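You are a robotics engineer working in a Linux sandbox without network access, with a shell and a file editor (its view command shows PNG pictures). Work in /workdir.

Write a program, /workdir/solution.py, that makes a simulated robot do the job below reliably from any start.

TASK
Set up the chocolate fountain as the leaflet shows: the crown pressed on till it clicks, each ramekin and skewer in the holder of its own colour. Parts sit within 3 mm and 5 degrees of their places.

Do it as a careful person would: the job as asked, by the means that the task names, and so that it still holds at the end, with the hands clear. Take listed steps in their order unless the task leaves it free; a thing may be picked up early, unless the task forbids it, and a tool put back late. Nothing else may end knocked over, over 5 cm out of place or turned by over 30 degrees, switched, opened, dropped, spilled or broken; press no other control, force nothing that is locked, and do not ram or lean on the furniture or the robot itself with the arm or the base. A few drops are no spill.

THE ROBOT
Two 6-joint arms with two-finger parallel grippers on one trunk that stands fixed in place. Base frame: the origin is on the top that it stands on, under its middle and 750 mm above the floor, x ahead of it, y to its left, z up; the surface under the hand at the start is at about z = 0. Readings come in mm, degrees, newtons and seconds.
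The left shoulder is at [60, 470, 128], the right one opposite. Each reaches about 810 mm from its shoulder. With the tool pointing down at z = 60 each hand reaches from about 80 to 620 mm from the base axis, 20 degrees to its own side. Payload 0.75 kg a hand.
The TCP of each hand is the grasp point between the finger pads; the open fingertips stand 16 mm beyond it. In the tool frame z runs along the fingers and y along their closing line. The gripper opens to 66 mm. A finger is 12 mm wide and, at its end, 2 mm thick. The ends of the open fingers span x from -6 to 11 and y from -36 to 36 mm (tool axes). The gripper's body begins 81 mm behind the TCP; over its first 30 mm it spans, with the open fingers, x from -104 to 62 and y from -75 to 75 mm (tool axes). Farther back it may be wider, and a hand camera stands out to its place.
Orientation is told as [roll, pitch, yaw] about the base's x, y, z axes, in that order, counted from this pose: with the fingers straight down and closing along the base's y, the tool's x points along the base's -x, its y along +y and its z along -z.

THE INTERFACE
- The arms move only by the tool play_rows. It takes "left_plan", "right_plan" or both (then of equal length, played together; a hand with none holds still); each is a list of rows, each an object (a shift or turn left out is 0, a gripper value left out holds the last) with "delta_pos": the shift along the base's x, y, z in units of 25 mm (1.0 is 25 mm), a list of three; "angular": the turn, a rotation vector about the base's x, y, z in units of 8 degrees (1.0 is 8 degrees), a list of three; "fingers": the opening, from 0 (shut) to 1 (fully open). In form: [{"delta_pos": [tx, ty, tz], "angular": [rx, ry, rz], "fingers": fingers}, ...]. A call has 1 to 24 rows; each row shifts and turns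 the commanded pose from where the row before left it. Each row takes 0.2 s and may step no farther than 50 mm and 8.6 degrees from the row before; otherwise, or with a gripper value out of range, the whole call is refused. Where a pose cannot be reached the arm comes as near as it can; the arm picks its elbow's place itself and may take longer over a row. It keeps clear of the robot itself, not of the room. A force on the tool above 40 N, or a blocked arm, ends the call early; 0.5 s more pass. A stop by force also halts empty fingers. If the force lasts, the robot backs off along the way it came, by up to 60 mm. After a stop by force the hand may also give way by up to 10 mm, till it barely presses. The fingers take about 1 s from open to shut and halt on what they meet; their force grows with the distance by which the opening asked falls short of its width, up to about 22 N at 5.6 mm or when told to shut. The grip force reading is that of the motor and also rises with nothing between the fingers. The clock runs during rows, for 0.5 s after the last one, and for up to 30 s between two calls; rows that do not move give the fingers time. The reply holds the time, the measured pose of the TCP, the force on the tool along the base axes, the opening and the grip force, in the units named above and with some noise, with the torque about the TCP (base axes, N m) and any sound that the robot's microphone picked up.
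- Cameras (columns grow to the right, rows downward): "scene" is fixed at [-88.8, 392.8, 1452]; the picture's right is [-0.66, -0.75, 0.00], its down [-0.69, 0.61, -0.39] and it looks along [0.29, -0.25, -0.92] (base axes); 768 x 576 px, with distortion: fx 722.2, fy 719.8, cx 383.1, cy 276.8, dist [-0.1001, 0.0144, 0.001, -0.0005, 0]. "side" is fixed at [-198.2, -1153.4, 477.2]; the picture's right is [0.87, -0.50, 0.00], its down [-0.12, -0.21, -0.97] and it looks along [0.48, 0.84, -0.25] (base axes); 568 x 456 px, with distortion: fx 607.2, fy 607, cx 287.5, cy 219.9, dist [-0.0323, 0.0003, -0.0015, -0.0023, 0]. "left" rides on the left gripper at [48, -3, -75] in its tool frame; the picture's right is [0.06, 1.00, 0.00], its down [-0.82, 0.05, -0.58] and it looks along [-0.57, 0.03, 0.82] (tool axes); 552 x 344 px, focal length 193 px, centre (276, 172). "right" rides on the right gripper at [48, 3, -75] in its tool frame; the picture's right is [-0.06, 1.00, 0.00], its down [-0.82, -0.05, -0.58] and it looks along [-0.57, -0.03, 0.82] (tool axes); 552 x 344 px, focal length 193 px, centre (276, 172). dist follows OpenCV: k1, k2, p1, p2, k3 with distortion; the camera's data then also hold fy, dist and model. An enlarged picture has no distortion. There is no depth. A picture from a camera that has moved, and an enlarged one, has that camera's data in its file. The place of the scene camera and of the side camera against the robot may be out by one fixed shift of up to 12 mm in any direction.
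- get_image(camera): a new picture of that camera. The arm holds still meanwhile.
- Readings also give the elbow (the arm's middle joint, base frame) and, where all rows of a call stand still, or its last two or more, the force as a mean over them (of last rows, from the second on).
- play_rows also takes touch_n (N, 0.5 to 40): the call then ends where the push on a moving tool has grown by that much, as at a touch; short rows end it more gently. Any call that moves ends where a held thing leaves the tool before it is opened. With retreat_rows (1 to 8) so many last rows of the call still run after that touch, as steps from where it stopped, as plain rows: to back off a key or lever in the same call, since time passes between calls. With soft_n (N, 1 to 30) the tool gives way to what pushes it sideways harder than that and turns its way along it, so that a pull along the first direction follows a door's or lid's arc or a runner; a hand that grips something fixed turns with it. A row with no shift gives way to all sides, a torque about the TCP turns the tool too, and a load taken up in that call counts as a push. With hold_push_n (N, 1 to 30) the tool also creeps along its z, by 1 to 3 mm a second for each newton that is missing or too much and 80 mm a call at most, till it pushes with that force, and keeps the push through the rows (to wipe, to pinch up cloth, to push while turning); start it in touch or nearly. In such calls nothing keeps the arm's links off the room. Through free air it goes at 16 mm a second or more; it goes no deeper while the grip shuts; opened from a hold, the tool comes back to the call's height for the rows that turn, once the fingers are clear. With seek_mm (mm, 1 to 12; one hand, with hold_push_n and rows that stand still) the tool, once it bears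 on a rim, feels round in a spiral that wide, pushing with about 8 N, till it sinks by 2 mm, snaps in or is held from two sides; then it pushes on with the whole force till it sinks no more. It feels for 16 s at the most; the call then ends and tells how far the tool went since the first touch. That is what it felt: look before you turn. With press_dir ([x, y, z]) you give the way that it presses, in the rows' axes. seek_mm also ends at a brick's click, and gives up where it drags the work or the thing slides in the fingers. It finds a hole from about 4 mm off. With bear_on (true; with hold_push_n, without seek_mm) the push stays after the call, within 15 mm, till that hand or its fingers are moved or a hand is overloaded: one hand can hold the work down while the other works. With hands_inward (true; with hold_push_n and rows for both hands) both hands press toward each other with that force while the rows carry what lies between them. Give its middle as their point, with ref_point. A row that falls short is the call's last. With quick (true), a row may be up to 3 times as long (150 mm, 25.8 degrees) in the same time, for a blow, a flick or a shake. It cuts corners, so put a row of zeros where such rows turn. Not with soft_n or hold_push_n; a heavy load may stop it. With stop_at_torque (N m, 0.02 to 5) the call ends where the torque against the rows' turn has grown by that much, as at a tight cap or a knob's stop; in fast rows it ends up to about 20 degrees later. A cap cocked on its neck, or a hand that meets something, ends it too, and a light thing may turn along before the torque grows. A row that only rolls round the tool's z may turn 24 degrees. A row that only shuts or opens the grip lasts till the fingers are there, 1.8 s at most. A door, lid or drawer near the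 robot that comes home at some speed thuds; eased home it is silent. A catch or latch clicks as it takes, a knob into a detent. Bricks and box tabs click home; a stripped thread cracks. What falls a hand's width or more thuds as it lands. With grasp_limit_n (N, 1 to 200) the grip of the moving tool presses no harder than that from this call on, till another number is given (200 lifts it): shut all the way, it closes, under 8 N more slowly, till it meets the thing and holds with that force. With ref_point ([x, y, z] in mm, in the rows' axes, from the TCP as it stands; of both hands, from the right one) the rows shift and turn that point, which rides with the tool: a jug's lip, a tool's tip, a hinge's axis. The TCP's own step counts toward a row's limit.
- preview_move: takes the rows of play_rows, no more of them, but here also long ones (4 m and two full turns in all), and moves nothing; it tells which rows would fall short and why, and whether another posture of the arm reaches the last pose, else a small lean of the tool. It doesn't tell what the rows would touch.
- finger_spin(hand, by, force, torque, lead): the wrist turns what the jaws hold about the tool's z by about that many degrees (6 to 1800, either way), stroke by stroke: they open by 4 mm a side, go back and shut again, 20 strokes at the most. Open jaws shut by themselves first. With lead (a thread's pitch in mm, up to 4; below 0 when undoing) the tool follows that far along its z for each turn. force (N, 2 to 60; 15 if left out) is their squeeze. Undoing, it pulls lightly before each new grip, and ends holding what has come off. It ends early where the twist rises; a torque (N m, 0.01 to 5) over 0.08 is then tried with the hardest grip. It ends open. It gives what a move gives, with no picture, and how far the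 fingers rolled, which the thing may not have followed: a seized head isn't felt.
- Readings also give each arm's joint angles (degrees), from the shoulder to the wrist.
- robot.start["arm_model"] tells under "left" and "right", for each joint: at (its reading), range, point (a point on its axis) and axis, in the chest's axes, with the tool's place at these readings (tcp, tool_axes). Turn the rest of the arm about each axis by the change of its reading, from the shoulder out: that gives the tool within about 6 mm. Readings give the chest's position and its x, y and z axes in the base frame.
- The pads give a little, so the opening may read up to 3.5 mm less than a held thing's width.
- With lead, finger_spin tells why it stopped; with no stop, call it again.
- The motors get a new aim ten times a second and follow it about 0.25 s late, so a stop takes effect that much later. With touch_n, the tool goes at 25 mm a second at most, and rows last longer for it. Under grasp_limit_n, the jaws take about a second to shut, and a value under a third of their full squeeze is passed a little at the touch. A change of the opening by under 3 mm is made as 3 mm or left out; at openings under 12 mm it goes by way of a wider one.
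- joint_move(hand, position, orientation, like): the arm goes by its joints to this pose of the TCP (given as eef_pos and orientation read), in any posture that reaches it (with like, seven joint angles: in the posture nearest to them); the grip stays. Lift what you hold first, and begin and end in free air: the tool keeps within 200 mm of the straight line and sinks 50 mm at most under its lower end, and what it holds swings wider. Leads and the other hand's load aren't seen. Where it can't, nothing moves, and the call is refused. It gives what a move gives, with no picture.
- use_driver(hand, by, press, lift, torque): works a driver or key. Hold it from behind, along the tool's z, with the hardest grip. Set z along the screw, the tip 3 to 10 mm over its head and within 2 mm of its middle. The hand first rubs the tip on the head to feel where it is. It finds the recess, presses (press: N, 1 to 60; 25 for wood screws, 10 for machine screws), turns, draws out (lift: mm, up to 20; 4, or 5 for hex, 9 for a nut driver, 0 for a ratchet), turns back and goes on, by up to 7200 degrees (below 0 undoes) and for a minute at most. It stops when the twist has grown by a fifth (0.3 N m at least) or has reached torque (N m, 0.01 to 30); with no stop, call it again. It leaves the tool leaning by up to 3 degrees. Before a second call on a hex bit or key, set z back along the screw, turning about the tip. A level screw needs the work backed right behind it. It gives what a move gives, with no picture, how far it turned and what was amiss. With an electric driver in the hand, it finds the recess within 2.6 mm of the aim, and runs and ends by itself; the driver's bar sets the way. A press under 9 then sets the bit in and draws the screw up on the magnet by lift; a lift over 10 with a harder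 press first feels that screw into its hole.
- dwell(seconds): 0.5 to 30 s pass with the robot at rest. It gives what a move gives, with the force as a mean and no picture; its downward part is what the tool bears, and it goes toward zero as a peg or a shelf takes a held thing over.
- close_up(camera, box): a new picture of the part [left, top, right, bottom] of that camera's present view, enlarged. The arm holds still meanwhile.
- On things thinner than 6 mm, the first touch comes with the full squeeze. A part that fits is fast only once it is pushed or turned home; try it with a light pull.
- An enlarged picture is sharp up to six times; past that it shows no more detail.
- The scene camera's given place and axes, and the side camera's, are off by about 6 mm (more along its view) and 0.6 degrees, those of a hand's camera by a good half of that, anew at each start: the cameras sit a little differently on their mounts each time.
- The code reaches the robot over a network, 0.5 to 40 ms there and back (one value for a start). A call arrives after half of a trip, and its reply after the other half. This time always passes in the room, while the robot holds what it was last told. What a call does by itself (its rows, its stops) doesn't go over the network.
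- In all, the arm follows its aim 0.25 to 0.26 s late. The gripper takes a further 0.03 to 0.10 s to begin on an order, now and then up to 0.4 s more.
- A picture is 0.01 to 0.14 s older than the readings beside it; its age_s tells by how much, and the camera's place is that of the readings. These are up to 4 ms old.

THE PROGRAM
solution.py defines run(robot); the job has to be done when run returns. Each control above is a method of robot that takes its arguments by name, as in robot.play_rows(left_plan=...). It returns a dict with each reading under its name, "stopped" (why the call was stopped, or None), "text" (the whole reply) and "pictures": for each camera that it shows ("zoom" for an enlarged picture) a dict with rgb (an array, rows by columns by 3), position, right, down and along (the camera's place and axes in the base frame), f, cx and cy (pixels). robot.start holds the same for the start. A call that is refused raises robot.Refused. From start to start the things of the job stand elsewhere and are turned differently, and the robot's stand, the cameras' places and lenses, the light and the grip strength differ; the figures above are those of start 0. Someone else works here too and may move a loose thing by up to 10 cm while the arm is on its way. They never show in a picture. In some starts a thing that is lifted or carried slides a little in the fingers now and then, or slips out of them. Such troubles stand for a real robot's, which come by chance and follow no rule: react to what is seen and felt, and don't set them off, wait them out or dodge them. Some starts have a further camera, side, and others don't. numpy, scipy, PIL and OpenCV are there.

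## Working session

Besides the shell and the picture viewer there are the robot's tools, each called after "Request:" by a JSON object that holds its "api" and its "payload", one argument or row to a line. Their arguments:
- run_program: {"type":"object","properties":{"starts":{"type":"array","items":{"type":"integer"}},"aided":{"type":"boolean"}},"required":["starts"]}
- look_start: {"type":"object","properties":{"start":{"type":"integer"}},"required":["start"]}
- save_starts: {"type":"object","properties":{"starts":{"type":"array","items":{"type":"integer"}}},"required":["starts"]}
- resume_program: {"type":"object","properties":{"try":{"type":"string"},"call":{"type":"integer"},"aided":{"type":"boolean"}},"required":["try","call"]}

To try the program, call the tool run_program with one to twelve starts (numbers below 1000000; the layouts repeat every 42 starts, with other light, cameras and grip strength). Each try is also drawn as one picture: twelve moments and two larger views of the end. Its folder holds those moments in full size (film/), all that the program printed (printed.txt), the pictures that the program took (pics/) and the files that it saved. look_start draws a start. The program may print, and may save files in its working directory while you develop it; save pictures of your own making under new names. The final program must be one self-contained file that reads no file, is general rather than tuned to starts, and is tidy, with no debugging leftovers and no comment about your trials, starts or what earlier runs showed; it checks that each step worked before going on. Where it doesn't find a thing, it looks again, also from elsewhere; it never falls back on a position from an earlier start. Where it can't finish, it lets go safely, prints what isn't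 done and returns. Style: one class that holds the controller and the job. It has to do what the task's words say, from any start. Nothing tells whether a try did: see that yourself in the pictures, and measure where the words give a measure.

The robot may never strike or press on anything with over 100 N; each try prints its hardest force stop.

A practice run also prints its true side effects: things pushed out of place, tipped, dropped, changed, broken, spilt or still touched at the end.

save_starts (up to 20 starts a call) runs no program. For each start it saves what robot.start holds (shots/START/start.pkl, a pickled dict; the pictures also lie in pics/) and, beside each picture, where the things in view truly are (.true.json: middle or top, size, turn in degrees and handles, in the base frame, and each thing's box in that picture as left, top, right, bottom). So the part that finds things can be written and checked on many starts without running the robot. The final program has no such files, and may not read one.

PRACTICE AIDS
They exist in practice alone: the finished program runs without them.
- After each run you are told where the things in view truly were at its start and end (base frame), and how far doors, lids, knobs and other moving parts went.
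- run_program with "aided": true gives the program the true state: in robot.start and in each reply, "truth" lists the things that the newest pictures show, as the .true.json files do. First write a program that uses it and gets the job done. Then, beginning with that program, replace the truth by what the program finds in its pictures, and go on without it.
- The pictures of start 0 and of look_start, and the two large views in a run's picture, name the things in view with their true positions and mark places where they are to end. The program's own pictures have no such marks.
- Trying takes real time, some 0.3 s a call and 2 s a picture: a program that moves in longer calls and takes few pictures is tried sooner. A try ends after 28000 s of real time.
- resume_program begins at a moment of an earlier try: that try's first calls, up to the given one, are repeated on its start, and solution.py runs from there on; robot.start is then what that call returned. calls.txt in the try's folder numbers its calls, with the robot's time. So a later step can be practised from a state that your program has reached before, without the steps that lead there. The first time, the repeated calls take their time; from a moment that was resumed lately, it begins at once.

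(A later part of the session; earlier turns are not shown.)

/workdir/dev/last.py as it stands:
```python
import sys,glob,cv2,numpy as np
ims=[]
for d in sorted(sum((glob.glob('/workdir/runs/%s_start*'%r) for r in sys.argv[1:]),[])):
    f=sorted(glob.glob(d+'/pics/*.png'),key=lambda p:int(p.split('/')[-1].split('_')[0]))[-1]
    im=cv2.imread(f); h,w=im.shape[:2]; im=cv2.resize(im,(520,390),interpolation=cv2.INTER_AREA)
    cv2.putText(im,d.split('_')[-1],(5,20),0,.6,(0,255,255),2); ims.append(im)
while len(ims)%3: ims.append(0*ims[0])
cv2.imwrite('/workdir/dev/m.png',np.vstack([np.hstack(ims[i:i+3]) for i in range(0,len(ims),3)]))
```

```bash
cd /workdir/dev; ls; python last.py 036; wc -l job.py; cat ../solution.py
```

```text
__pycache__
a.png
b.png
bundle.py
calib.pkl
common.py
dbg.py
drops_off.txt
e1.py
e19.py
e2.py
e20.py
e21.py
e22.py
e23.py
e24.py
e3.py
e4.py
ed.py
gates.py
gates2.py
gates3.py
harness.py
job.py
l.sh
last.py
lib.py
m.png
m.py
m0.png
m1.png
m2.png
missdata.py
mk.sh
models0.py
mont.py
mouths.py
o1.txt
o2.txt
plot.py
probe.npz
probe.py
rec.py
replay.py
s.sh
sag.npy
skewers.pkl
slips.py
solution_025.py
src
src_v1
src_v2
src_v3
src_v4
t1.py
t10.py
t11.py
t12.py
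t13.py
t14.py
t15.py
t16.py
t17.py
t18.py
t19.py
t2.py
t20.py
t21.py
t22.py
t23.py
t24.py
t25.py
t26.py
t27.py
t28.py
t29.py
t3.py
t30.py
t31.py
t32.py
t33.py
t34.py
t35.py
t36.py
t37.py
t38.py
t39.py
t4.py
t40.py
t41.py
t42.py
t43.py
t44.py
t45.py
t46.py
t47.py
t5.py
t6.py
t7.py
t8.py
t9.py
tipdata.py
tipdet.py
tipeval.py
tips.py
tm.sh
vis.py
wrapper.py
2113 job.py
import os; os.environ['OPENBLAS_NUM_THREADS']='1'
import sys; sys.path.insert(0,'/workdir/dev')
from harness import run
```

View /workdir/dev/m.png

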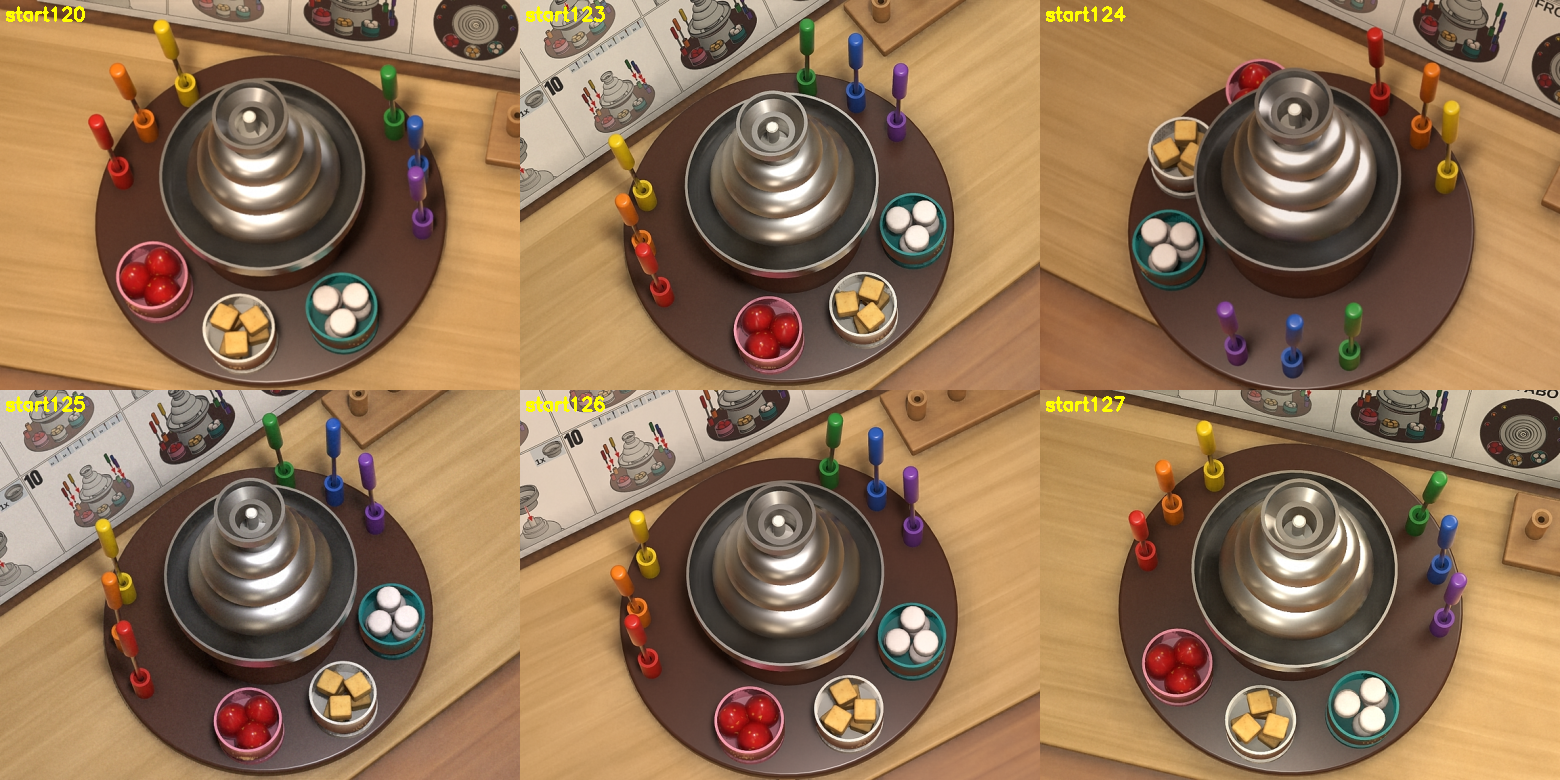

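```bash
cd /workdir/dev; sed -n 1,420p job.py
```

```text
"""Sets up the chocolate fountain: ramekins, basin, auger, tower, tiers, crown, skewers.

Every part is a turned solid of known profile.  Its pose is found by fitting that profile's
edges to a picture: roughly with the scene camera, finely with the camera of the hand that
is about to take or place it.  Lengths are in mm, angles in radians unless said otherwise,
and a pose is a 4 x 4 matrix in the base frame whose z is the axis of the part or tool.
"""
import itertools
import math
from functools import lru_cache
from types import SimpleNamespace as Record

import cv2
import numpy as np
from scipy.ndimage import gaussian_filter
from scipy.optimize import least_squares, linear_sum_assignment
from scipy.sparse.csgraph import dijkstra
from scipy.spatial import KDTree
from scipy.spatial.transform import Rotation

DEG = math.pi / 180
UP = np.array([0.0, 0.0, 1.0])


# ---------------------------------------------------------------- rigid motions

def pose(rotation=np.eye(3), position=(0, 0, 0)):
    rotation, position = np.asarray(rotation), np.asarray(position)
    out = np.zeros(np.broadcast_shapes(rotation.shape[:-2], position.shape[:-1]) + (4, 4))
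    out[..., :3, :3], out[..., :3, 3], out[..., 3, 3] = rotation, position, 1
    return out


def turn(axis, angle):
    """Rotation about x, y or z (axis 0, 1 or 2), for one angle or an array of them."""
    i, j = (axis + 1) % 3, (axis + 2) % 3
    out = np.zeros(np.shape(angle) + (3, 3))
    out[..., axis, axis] = 1
    out[..., i, i] = out[..., j, j] = np.cos(angle)
    out[..., j, i] = np.sin(angle)
    out[..., i, j] = -out[..., j, i]
    return out


def from_vector(vector):
    return Rotation.from_rotvec(vector).as_matrix()


def to_vector(rotation):
    return Rotation.from_matrix(rotation).as_rotvec()


def inverse(frame):
    return np.linalg.inv(frame)


def apply(frame, points):
    points = np.asarray(points, float)
    if points.ndim == 1:
        return frame[..., :3, :3] @ points + frame[..., :3, 3]
    return points @ np.swapaxes(frame[..., :3, :3], -1, -2) + frame[..., None, :3, 3]


def shifted(frame, offset):
    return pose(frame[..., :3, :3], frame[..., :3, 3] + offset)


def twist(motion, centre):
    """The motion given as a shift and a rotation vector about centre."""
    rotation = from_vector(motion[3:6])
    return pose(rotation, centre - rotation @ centre + motion[:3])


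def norm(vectors):
    return np.linalg.norm(vectors, axis=-1)


def angle_between(a, b):
    return math.atan2(norm(np.cross(a, b)), a @ b)


def with_axis(frame, axis):
    """The frame, turned about its origin by the shortest way till its z lies along axis."""
    across = np.cross(frame[:3, 2], axis)
    rotation = from_vector(across / max(norm(across), 1e-9) * angle_between(frame[:3, 2], axis))
    return pose(rotation @ frame[:3, :3], frame[:3, 3])


def polar(radius, degrees, z=0.0):
    return np.array([radius * math.cos(degrees * DEG), radius * math.sin(degrees * DEG), z])


def circle(radius, z, count, phase=0.0):
    angle = (np.arange(count) + phase) * 2 * np.pi / count
    return np.stack([radius * np.cos(angle), radius * np.sin(angle), np.full(count, z)], 1)


# ---------------------------------------------------------------- the arms

SHOULDERS = {"left": (60.0, 470.0, 128.0), "right": (60.0, -470.0, 128.0)}
JOINT_SIGNS = {"left": (-1, 1, 1, -1, 1, -1), "right": (1, 1, 1, 1, 1, 1)}
JOINT_AXES = (2, 1, 1, 2, 1, 2)
LINKS = np.array([[0, 0, 0], [59.55, 0, 300], [0, 0, 200], [0, 0, 100], [0, 0, 104.7], [0, 0, 95.05]])
LOWEST = np.radians([-175, -104, 2, -175, -105, -175])
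HIGHEST = np.radians([175, 70, 178, 175, 126, 175])
LINK_RADIUS = 40
ELBOW_STRAIGHT = math.atan2(LINKS[1, 0], LINKS[1, 2])
LEAST_STEP = np.radians([0.04, 0.15, 0.10, 0.05, 0.05, 0.10])
DOWNWARD = np.diag([-1.0, 1.0, -1.0])
FULL_OPENING = 66.0
PADS = np.array([3.0, 0.0, 8.0])
# Cross-sections of a finger in the tool frame: z, least x, greatest x, thickness.
FINGER = np.array([(16, -3, 9.5, 2.5), (0, -7, 11.5, 6), (-25, -16, 18, 14), (-50, -27, 27, 24),
                   (-75, -27, 27, 28)])
# Spheres (x, y, z, radius) that cover the gripper's rail, its motor and both camera housings.
GRIPPER = np.array([(x, y, -97, 19) for x in (-9, 13) for y in (-59, -35, -12, 12, 35, 59)]
                   + [(0, 0, -130, 36), (0, 0, -165, 36), (-46, 0, -128, 22), (49, 0, -84, 17)]
                   + [(x, y, z, 21) for x, z in ((-86, -116), (-70, -110)) for y in (-9, 9)])


def chain(shoulder, joints):
    """The tool's pose and the places of shoulder, elbow, forearm and wrist."""
    rotation, place = np.eye(3), np.asarray(shoulder)
    places = []
    for i, (axis, link) in enumerate(zip(JOINT_AXES, LINKS)):
        rotation = rotation @ turn(axis, joints[..., i])
        place = place + rotation @ link
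        places.append(place)
    return pose(rotation, place), places[:4]


def solve(shoulder, tool, near=np.zeros(6)):
    """Joint angles for a tool pose, with the wrist posture nearest to near; NaN out of reach."""
    wrist = tool[..., :3, 3] - (LINKS[4, 2] + LINKS[5, 2]) * tool[..., :3, 2] - shoulder
    upper, fore = norm(LINKS[1]), LINKS[2, 2] + LINKS[3, 2]
    with np.errstate(invalid="ignore"):
        bend = np.arccos((norm(wrist) ** 2 - upper ** 2 - fore ** 2) / (2 * upper * fore))
    waist = np.arctan2(wrist[..., 1], wrist[..., 0])
    lean = (np.arctan2(norm(wrist[..., :2]), wrist[..., 2])
            - np.arctan2(fore * np.sin(bend), upper + fore * np.cos(bend)))
    rest = np.swapaxes(turn(2, waist) @ turn(1, lean + bend), -1, -2) @ tool[..., :3, :3]
    first, second = (np.stack([waist, lean - ELBOW_STRAIGHT, bend + ELBOW_STRAIGHT,
                               np.arctan2(sign * rest[..., 1, 2], sign * rest[..., 0, 2]),
                               sign * np.arccos(np.clip(rest[..., 2, 2], -1, 1)),
                               np.arctan2(sign * rest[..., 2, 1], -sign * rest[..., 2, 0])], -1)
                     for sign in (1, -1))
    nearer = abs(first - near)[..., 3] <= abs(second - near)[..., 3]
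    return np.where(nearer[..., None], first, second)


def lag(joints, way):
    """By how much each joint trails its command, from the arm's weight and the way it last turned."""
    _, (_, elbow, _, wrist) = chain(np.zeros(3), joints)
    outreach = (elbow + wrist) @ polar(1, joints[0] / DEG) / 600
    sag = np.array([0, -0.25 - 0.85 * outreach, -0.55, 0, -0.05, 0])
    friction = np.array([0.12, 0.24 + 0.48 * abs(outreach), 0.38, 0.12, 0.18, 0.12])
    return (sag + friction * way) * DEG


def span(first, second):
    """A length for the way between two postures."""
    ends = [chain(np.zeros(3), joints)[0][..., :3, 3] for joints in (first, second)]
    return np.maximum(norm(ends[1] - ends[0]), 250 * abs(second - first).max(-1))


def strain(joints):
    """How awkward a posture is; infinite where the arm can't take it."""
    bend, wrist = joints[..., 2] - ELBOW_STRAIGHT, abs(joints[..., 4])
    margin = np.minimum(joints - LOWEST, HIGHEST - joints).min(-1)
    cost = (np.maximum(0, 45 - bend / DEG) / 22) ** 2 + (np.maximum(0, 30 - wrist / DEG) / 12) ** 2
    cost = cost + (joints[..., 3] / 1.3) ** 2 + (joints[..., 5] / 2.5) ** 2 + np.maximum(0, 15 - margin / DEG) / 10
    return np.where((margin > 5 * DEG) & (bend > 15 * DEG) & (wrist > 8 * DEG), cost, np.inf)


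@lru_cache(None)
def finger_spheres(opening):
    spheres = []
    for z in (14.7, 9, 2, -6, -15, -25, -37, -50, -66):
        low, high, thick = (np.interp(-z, -FINGER[:, 0], FINGER[:, k]) for k in (1, 2, 3))
        radius = thick / 2
        spheres += [(x, side * (opening / 2 + radius), z, radius) for side in (-1, 1)
                    for x in np.linspace(low + radius, high - radius, 3)]
    return np.array(spheres)


# ---------------------------------------------------------------- the parts

# Profiles: radius, height, how well that circle shows, how well the next wall's outline shows.
PROFILES = {
    "plate": [(0, 0, 0, 0), (137.2, 0, 1, 1), (137.2, 11, .5, 0), (136, 12, 0, 0), (62.8, 12, .5, .7),
              (57, 66.3, .7, .7), (57, 72, 1, 0), (48.3, 72, 1, 0), (45.5, 69, 0, 0), (45.5, 66, .7, 0),
              (2.9, 66, 0, 1), (2.9, 82, 0, 0), (1.8, 84, 0, 0), (0, 84, 0, 0)],
    "ring": [(27, 12, .5, .5), (27, 18, 1, 0), (25.5, 18, .3, 0), (22.5, 15.5, .5, 0), (22.5, 12, 1, 0)],
    "tube": [(7.8, 12, 1, 1), (7.8, 42, 1, 0), (5.4, 42, .7, 0), (2.4, 39, 1, 0), (2.4, 12, 0, 0)],
    "socket": [(0, 0, 0, 0), (7.8, 0, .7, .7), (7.8, 26, 1, 0), (5.4, 26, 1, 0), (2.4, 23, 0, 0),
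               (2.4, 1, 0, 0), (0, 1, 0, 0)],
    "stand": [(0, -12, 0, 0), (42, -12, 0, 0), (42, 0, 0, 0), (0, 0, 0, 0)],
    "plinth": [(0, -12, 0, 0), (28, -12, 0, 0), (28, 0, 0, 0), (0, 0, 0, 0)],
    "ramekin": [(0, 0, 0, 0), (22, 0, .7, .7), (22, 7.6, 0, .5), (27, 12.6, 0, .7), (27, 35, 1, 0),
                (24.8, 35, 1, 0), (24.8, 28, 0, 0), (19, 28, 0, 0), (16, 42, 0, 0), (0, 43, 0, 0)],
    "basin": [(4.4, 0, 0, 0), (44.5, 0, .5, .5), (44.5, 11, 0, .5), (76, 25, .5, .5), (76, 40, 1, 0),
              (74, 40, 1, 0), (74, 26.5, .5, 0), (42, 10, .7, 0), (42, 3.7, .7, 0), (29, 3.7, .7, .5),
              (29, 16, 1, 0), (27.1, 16, 1, 0), (24.6, 13.4, 1, 0), (24.6, 3.7, 1, 0), (4.4, 3.7, 1, 0),
              (4.4, 0, 0, 0)],
    "auger": [(0, 0, 0, 0), (10.3, 0, .7, .7), (10.3, 16, .7, 0), (9.3, 16.2, 0, 0), (9.3, 120, 0, 0),
              (4.4, 121, 0, 0), (4.4, 126, 0, 1), (4.4, 142, 1, 0), (0, 142, 0, 0)],
    "tower": [(12, 0, 0, 0), (24, 0, .5, .5), (24, 53, 1, 0), (23, 54, .7, 0), (21, 54, .7, .5),
              (21, 81, 1, 0), (20, 82, .7, 0), (18, 82, .7, .5), (18, 106, 1, 0), (17, 107, .7, 0),
              (15, 107, .7, .5), (15, 129, 1, 0), (14, 130, .7, 0), (12, 130, 1, 0), (12, 0, 0, 0)],
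    "large tier": [(21.4, 16, 0, 0), (40, 14, 0, 0), (50, 8, 0, 0), (55, 0, 0, 0), (57, 0, .8, .8),
                   (55.6, 5.3, 0, .8), (50.9, 11.2, 0, .8), (40.9, 16.7, 0, .8), (24.6, 19, .8, .8),
                   (24.6, 29, 1, 0), (21.4, 29, 1, 0), (21.4, 16, .8, 0)],
    "medium tier": [(18.4, 13, 0, 0), (32, 11, 0, 0), (39, 6.5, 0, 0), (43, 0, 0, 0), (45, 0, .8, .8),
                    (43.8, 4.6, 0, .8), (40.1, 9.7, 0, .8), (33.5, 13.9, 0, .8), (21.6, 16, .8, .8),
                    (21.6, 26, 1, 0), (18.4, 26, 1, 0), (18.4, 13, .8, 0)],
    "small tier": [(15.4, 11, 0, 0), (25, 9, 0, 0), (29, 5.5, 0, 0), (32, 0, 0, 0), (34, 0, .8, .8),
                   (33.5, 3.4, 0, .8), (31.1, 8, 0, .8), (26.6, 12.1, 0, .8), (18.6, 14, .8, .8),
                   (18.6, 24, 1, 0), (15.4, 24, 1, 0), (15.4, 11, .8, 0)],
    "crown": [(15.2, 9.4, 0, 0), (15.2, 0, 1, 0), (18.3, 0, .8, .7), (18.3, 11.5, .7, .7), (25.3, 17, .7, .7),
              (25.3, 27, 1, 0), (22.7, 27, 1, 0), (22.7, 18.6, .7, 0), (15.6, 12.4, .7, 0),
              (11.3, 12.4, 1, 0), (11.3, 9.4, .7, 0), (15.2, 9.4, 0, 0)],
    "skewer": [(0, 0, 0, 1), (1.9, 3.2, 0, 1), (1.9, 78.8, 0, 1), (6, 81.3, .7, 1), (6, 126, 0, 1),
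               (5.2, 127.6, 0, 1), (3.5, 128, 0, 0), (0, 128, 0, 0)],
}
FLIGHT = Record(radius=10.5, low=19.0, high=123.0, pitch=17.33, thickness=1.5)
RINGS = [polar(105, degrees) for degrees in (136, 180, 224)]
TUBES = [polar(120, degrees) for degrees in (86, 65, 44, -44, -65, -86)]
SOCKET_PITCH = 39
SOCKETS = [np.array([0, SOCKET_PITCH * (2.5 - k), 0]) for k in range(6)]


def solid(name, at=(0, 0, 0)):
    profile = np.array(PROFILES[name], float)
    middle = np.array([0, 0, (profile[:, 1].min() + profile[:, 1].max()) / 2])
    radius = np.hypot(profile[:, 0], profile[:, 1] - middle[2]).max()
    return Record(name=name, profile=profile, at=np.array(at, float), middle=middle, radius=radius)


SHAPES = {name: [solid(name)] for name in PROFILES}
SHAPES["base"] = [solid("plate")] + [solid("ring", at) for at in RINGS] + [solid("tube", at) for at in TUBES]
SHAPES["rack"] = [solid(name, at) for at in SOCKETS for name in ("socket", "plinth")]
SHAPES["full rack"] = [solid(name, at) for at in SOCKETS for name in ("socket", "skewer")]


@lru_cache(None)
def distance_field(name):
    """Distance from the solid over radius and height: half-millimetre cells from z = -60 on."""
    cells = np.rint((np.array(PROFILES[name])[:, :2] + (0, 60)) * 2).astype(np.int32)
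    free = np.ones(cells.max(0)[::-1] + 120, np.uint8)
    cv2.fillPoly(free, [cells], 0)
    return cv2.distanceTransform(free, cv2.DIST_L2, cv2.DIST_MASK_PRECISE) / 2


def distance_from(shape, frame, points):
    """Distance of each point from the shape, or 60 where it is farther off."""
    out = np.full(len(points), 60.0)
    for item in shape:
        offset = points - apply(frame, item.at + item.middle)
        near = np.flatnonzero(np.einsum("ij,ij->i", offset, offset) < (item.radius + 50) ** 2)
        local = offset[near] @ frame[:3, :3] + item.middle
        field = distance_field(item.name)
        row = np.clip(local[:, 2] * 2 + 120.5, 0, field.shape[0] - 1).astype(int)
        column = np.minimum(norm(local[:, :2]) * 2 + 0.5, field.shape[1] - 1).astype(int)
        out[near] = np.minimum(out[near], field[row, column])
    return out


@lru_cache(None)
def surface_points(name):
    profile = np.array(PROFILES[name], float)[:, :2]
    along = np.r_[0, np.cumsum(norm(np.diff(profile, axis=0)))]
    corners = (np.array(PROFILES[name])[:, 3] > 0) | (profile[:, 1] == profile[:, 1].max())
    stations = np.unique(np.r_[along[corners], np.arange(0, along[-1], 18)])
    rings = [(np.interp(s, along, profile[:, 0]), np.interp(s, along, profile[:, 1])) for s in stations]
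    return np.concatenate([circle(r, z, int(np.clip(r / 2.5, 4, 16))) for r, z in rings])


# ---------------------------------------------------------------- fitting shapes to pictures

def solid_edges(item, eye, gap):
    """Points on a solid's creases and outline as seen from eye, their directions and weights."""
    eye, profile = eye - item.at, item.profile
    away, bearing = max(norm(eye[:2]), 1e-6), math.atan2(eye[1], eye[0])
    found = [(np.zeros((0, 3)), np.zeros((0, 3)), 0)]
    for i, (r, z, crease, wall) in enumerate(profile):
        rounded = 0 < i < len(profile) - 1 and wall and profile[i - 1, 3]
        if r and (crease or rounded):
            points = circle(r, z, int(np.clip(2 * np.pi * r / gap, 10, 150)), 0.37 * i)
            if not crease:
                outward = points[:, :2] @ eye[:2] / r - r
                before, after = (dz * outward - dr * (eye[2] - z)
                                 for dr, dz in np.diff(profile[i - 1:i + 2, :2], axis=0))
                points = points[before * after < 0]
            found.append((points, points[:, [1, 0, 2]] * (-1, 1, 0), crease or wall))
        if wall:
            dr, dz = profile[i + 1, :2] - (r, z)
            cosine = (r - dr / dz * (z - eye[2])) / away
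            count = max(1, round(math.hypot(dr, dz) / gap))
            along = (np.arange(count)[:, None] + 0.5) / count
            for side in (-1, 1) if abs(cosine) < 1 else ():
                degrees = (bearing + side * math.acos(cosine)) / DEG
                direction = polar(dr, degrees, dz)
                found.append((polar(r, degrees, z) + along * direction, np.tile(direction, (count, 1)), wall))
    if item.name == "auger":
        angle = np.arange(0, (FLIGHT.high - FLIGHT.low) / FLIGHT.pitch * 2 * np.pi, gap / FLIGHT.radius)
        x, y, rise = FLIGHT.radius * np.cos(angle), FLIGHT.radius * np.sin(angle), FLIGHT.pitch / (2 * np.pi)
        for drop, weight in ((0, 1), (FLIGHT.thickness, 0.5)):
            found.append((np.c_[x, y, FLIGHT.low + rise * angle - drop], np.c_[-y, x, 0 * x + rise], weight))
    points, directions, weights = zip(*found)
    return (np.concatenate(points) + item.at, np.concatenate(directions),
            np.repeat(weights, [len(p) for p in points]))


def hidden(bodies, eye, points):
    """Which of the points the bodies, each a shape and its pose, hide from eye."""
    out = np.zeros(len(points), bool)
    length = norm(eye - points)
    rays = (eye - points) / length[:, None]
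    for shape, frame in bodies:
        for item in shape:
            offset = points - apply(frame, item.at + item.middle)
            nearest = np.clip(-(offset * rays).sum(1), 0, length)
            near = np.flatnonzero(~out & (norm(offset + nearest[:, None] * rays) < item.radius))
            if not len(near):
                continue
            start, ray = offset[near] @ frame[:3, :3] + item.middle, rays[near] @ frame[:3, :3]
            r, z = item.profile[:-1, :2].T
            dr, dz = np.diff(item.profile[:, :2], axis=0).T
            dz = np.where(abs(dz) < 1e-2, 1e-2, dz)
            u, v = r + dr / dz * (start[:, 2:] - z), dr / dz * ray[:, 2:]
            a = (ray[:, :2] ** 2).sum(1)[:, None] - v * v + 1e-12
            b = (start[:, :2] * ray[:, :2]).sum(1)[:, None] - u * v
            square = b * b - a * ((start[:, :2] ** 2).sum(1)[:, None] - u * u)
            for sign in (-1, 1):
                reach = (sign * np.sqrt(abs(square)) - b) / a
                share = (start[:, 2:] + reach * ray[:, 2:] - z) / dz
                out[near] |= ((square > 1e-6) & (reach > 1) & (reach < length[near, None])
                              & (share >= 0) & (share <= 1)).any(1)
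    return out


def camera_pose(picture):
    left, _, right = np.linalg.svd(np.stack([picture[k] for k in ("right", "down", "along")], 1))
    return pose(left @ right, picture["position"])


def make_view(picture, frame, lens=1.0):
    """A picture without distortion, with its camera's pose and its edges' strength and direction."""
    image = picture["rgb"].astype(np.float32)
    level = cv2.GaussianBlur(image.mean(2), (0, 0), 6) + 25
    mean = image.mean(2, keepdims=True)
    vivid = cv2.GaussianBlur(2 * image - mean, (0, 0), 1.2)
    gx, gy = cv2.Sobel(vivid, cv2.CV_32F, 1, 0) / 8, cv2.Sobel(vivid, cv2.CV_32F, 0, 1) / 8
    xx, xy, yy = (cv2.GaussianBlur(np.einsum("ijk,ijk->ij", a, b) / 3, (0, 0), 0.8)
                  for a, b in ((gx, gx), (gx, gy), (gy, gy)))
    strength, angle = np.sqrt(np.hypot(xx - yy, 2 * xy)) / level, np.arctan2(2 * xy, xx - yy) / 2
    y, x = np.indices(strength.shape, np.float32)
    crest = np.all([strength >= cv2.remap(strength, x + side * np.cos(angle), y + side * np.sin(angle),
                                          cv2.INTER_LINEAR) for side in (-1, 1)], 0)
    noise = max(4 * float(np.median(strength)), 0.008)
    return Record(frame=frame, focal=picture["f"] * lens, size=np.array(image.shape[1::-1]), rgb=picture["rgb"],
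                  centre=np.array([picture["cx"], picture["cy"]]) - 0.5, level=level, noise=noise,
                  smooth=cv2.GaussianBlur(2 * image - mean, (0, 0), 0.8), angle=angle, maps={},
                  ridge=crest * strength ** 2 / (strength ** 2 + noise ** 2), mask=np.zeros(level.shape, np.uint8))


def pixels(view, points):
    """Where points given in the camera's frame show."""
    return points[..., :2] * (view.focal / np.maximum(points[..., 2:], 1)) + view.centre.astype(points.dtype)


def in_picture(view, points):
    """Which of the points, given in the camera's frame, fall on an unmasked part of the picture."""
    where = pixels(view, points)
    x, y = np.clip(where, 0, view.size - 1).astype(int).T
    return (where > 3).all(1) & (where < view.size - 4).all(1) & (view.mask[y, x] == 0)


def edge_maps(view, spread):
    """For twelve directions: whether such an edge lies within spread pixels, less the clutter."""
    if spread not in view.maps:
        kernel = cv2.getStructuringElement(cv2.MORPH_ELLIPSE, (2 * spread + 1,) * 2)
        maps = np.zeros((12,) + view.ridge.shape, np.int8)
        rows, columns = np.nonzero(view.ridge * (view.mask == 0))
        for k in range(12):
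            off = abs((view.angle[rows, columns] - k * np.pi / 12 + np.pi / 2) % np.pi - np.pi / 2)
            edges = np.zeros(view.ridge.shape, np.uint8)
            edges[rows, columns] = 100 * view.ridge[rows, columns] * np.clip(1.6 - off / 0.2, 0, 1)
            near = cv2.GaussianBlur(cv2.dilate(edges, kernel), (0, 0), 0.7 * spread)
            maps[k] = near - np.float32(0.6) * cv2.blur(near, (25 + 3 * spread,) * 2)
        view.maps[spread] = maps
    return view.maps[spread]


def visible_edges(view, bodies, others=(), gap=7, most=600, cropped=True):
    """Points of the bodies' visible edges about gap pixels apart, in the camera's frame."""
    eye, found = view.frame[:3, 3], []
    for shape, frame in bodies:
        local = apply(inverse(frame), eye)
        for item in shape:
            points, directions, weights = solid_edges(
                item, local, gap * norm(local - item.at - item.middle) / view.focal)
            found.append((apply(frame, points), directions @ frame[:3, :3].T, weights))
    world, directions, weights = (np.concatenate(x) for x in zip(*found))
    points = (world - eye) @ view.frame[:3, :3]
    keep = np.flatnonzero(points[:, 2] > 15)
    if cropped:
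        keep = keep[in_picture(view, points[keep])]
    keep = keep[~hidden(list(bodies) + list(others), eye, world[keep])]
    if len(keep) > most:
        keep = keep[np.linspace(0, len(keep) - 1, most).astype(int)]
    normals = np.cross(points[keep], directions[keep] @ view.frame[:3, :3])
    return Record(points=points[keep], normals=normals / (norm(normals[:, :2])[:, None] + 1e-9),
                  weights=weights[keep], world=world[keep])


def sensitivity(view, edges, centre):
    """Pixels by which each edge moves across itself per shift, turn about centre and focal change."""
    across = edges.normals * (view.focal / edges.points[:, 2:])
    world = across @ view.frame[:3, :3].T
```

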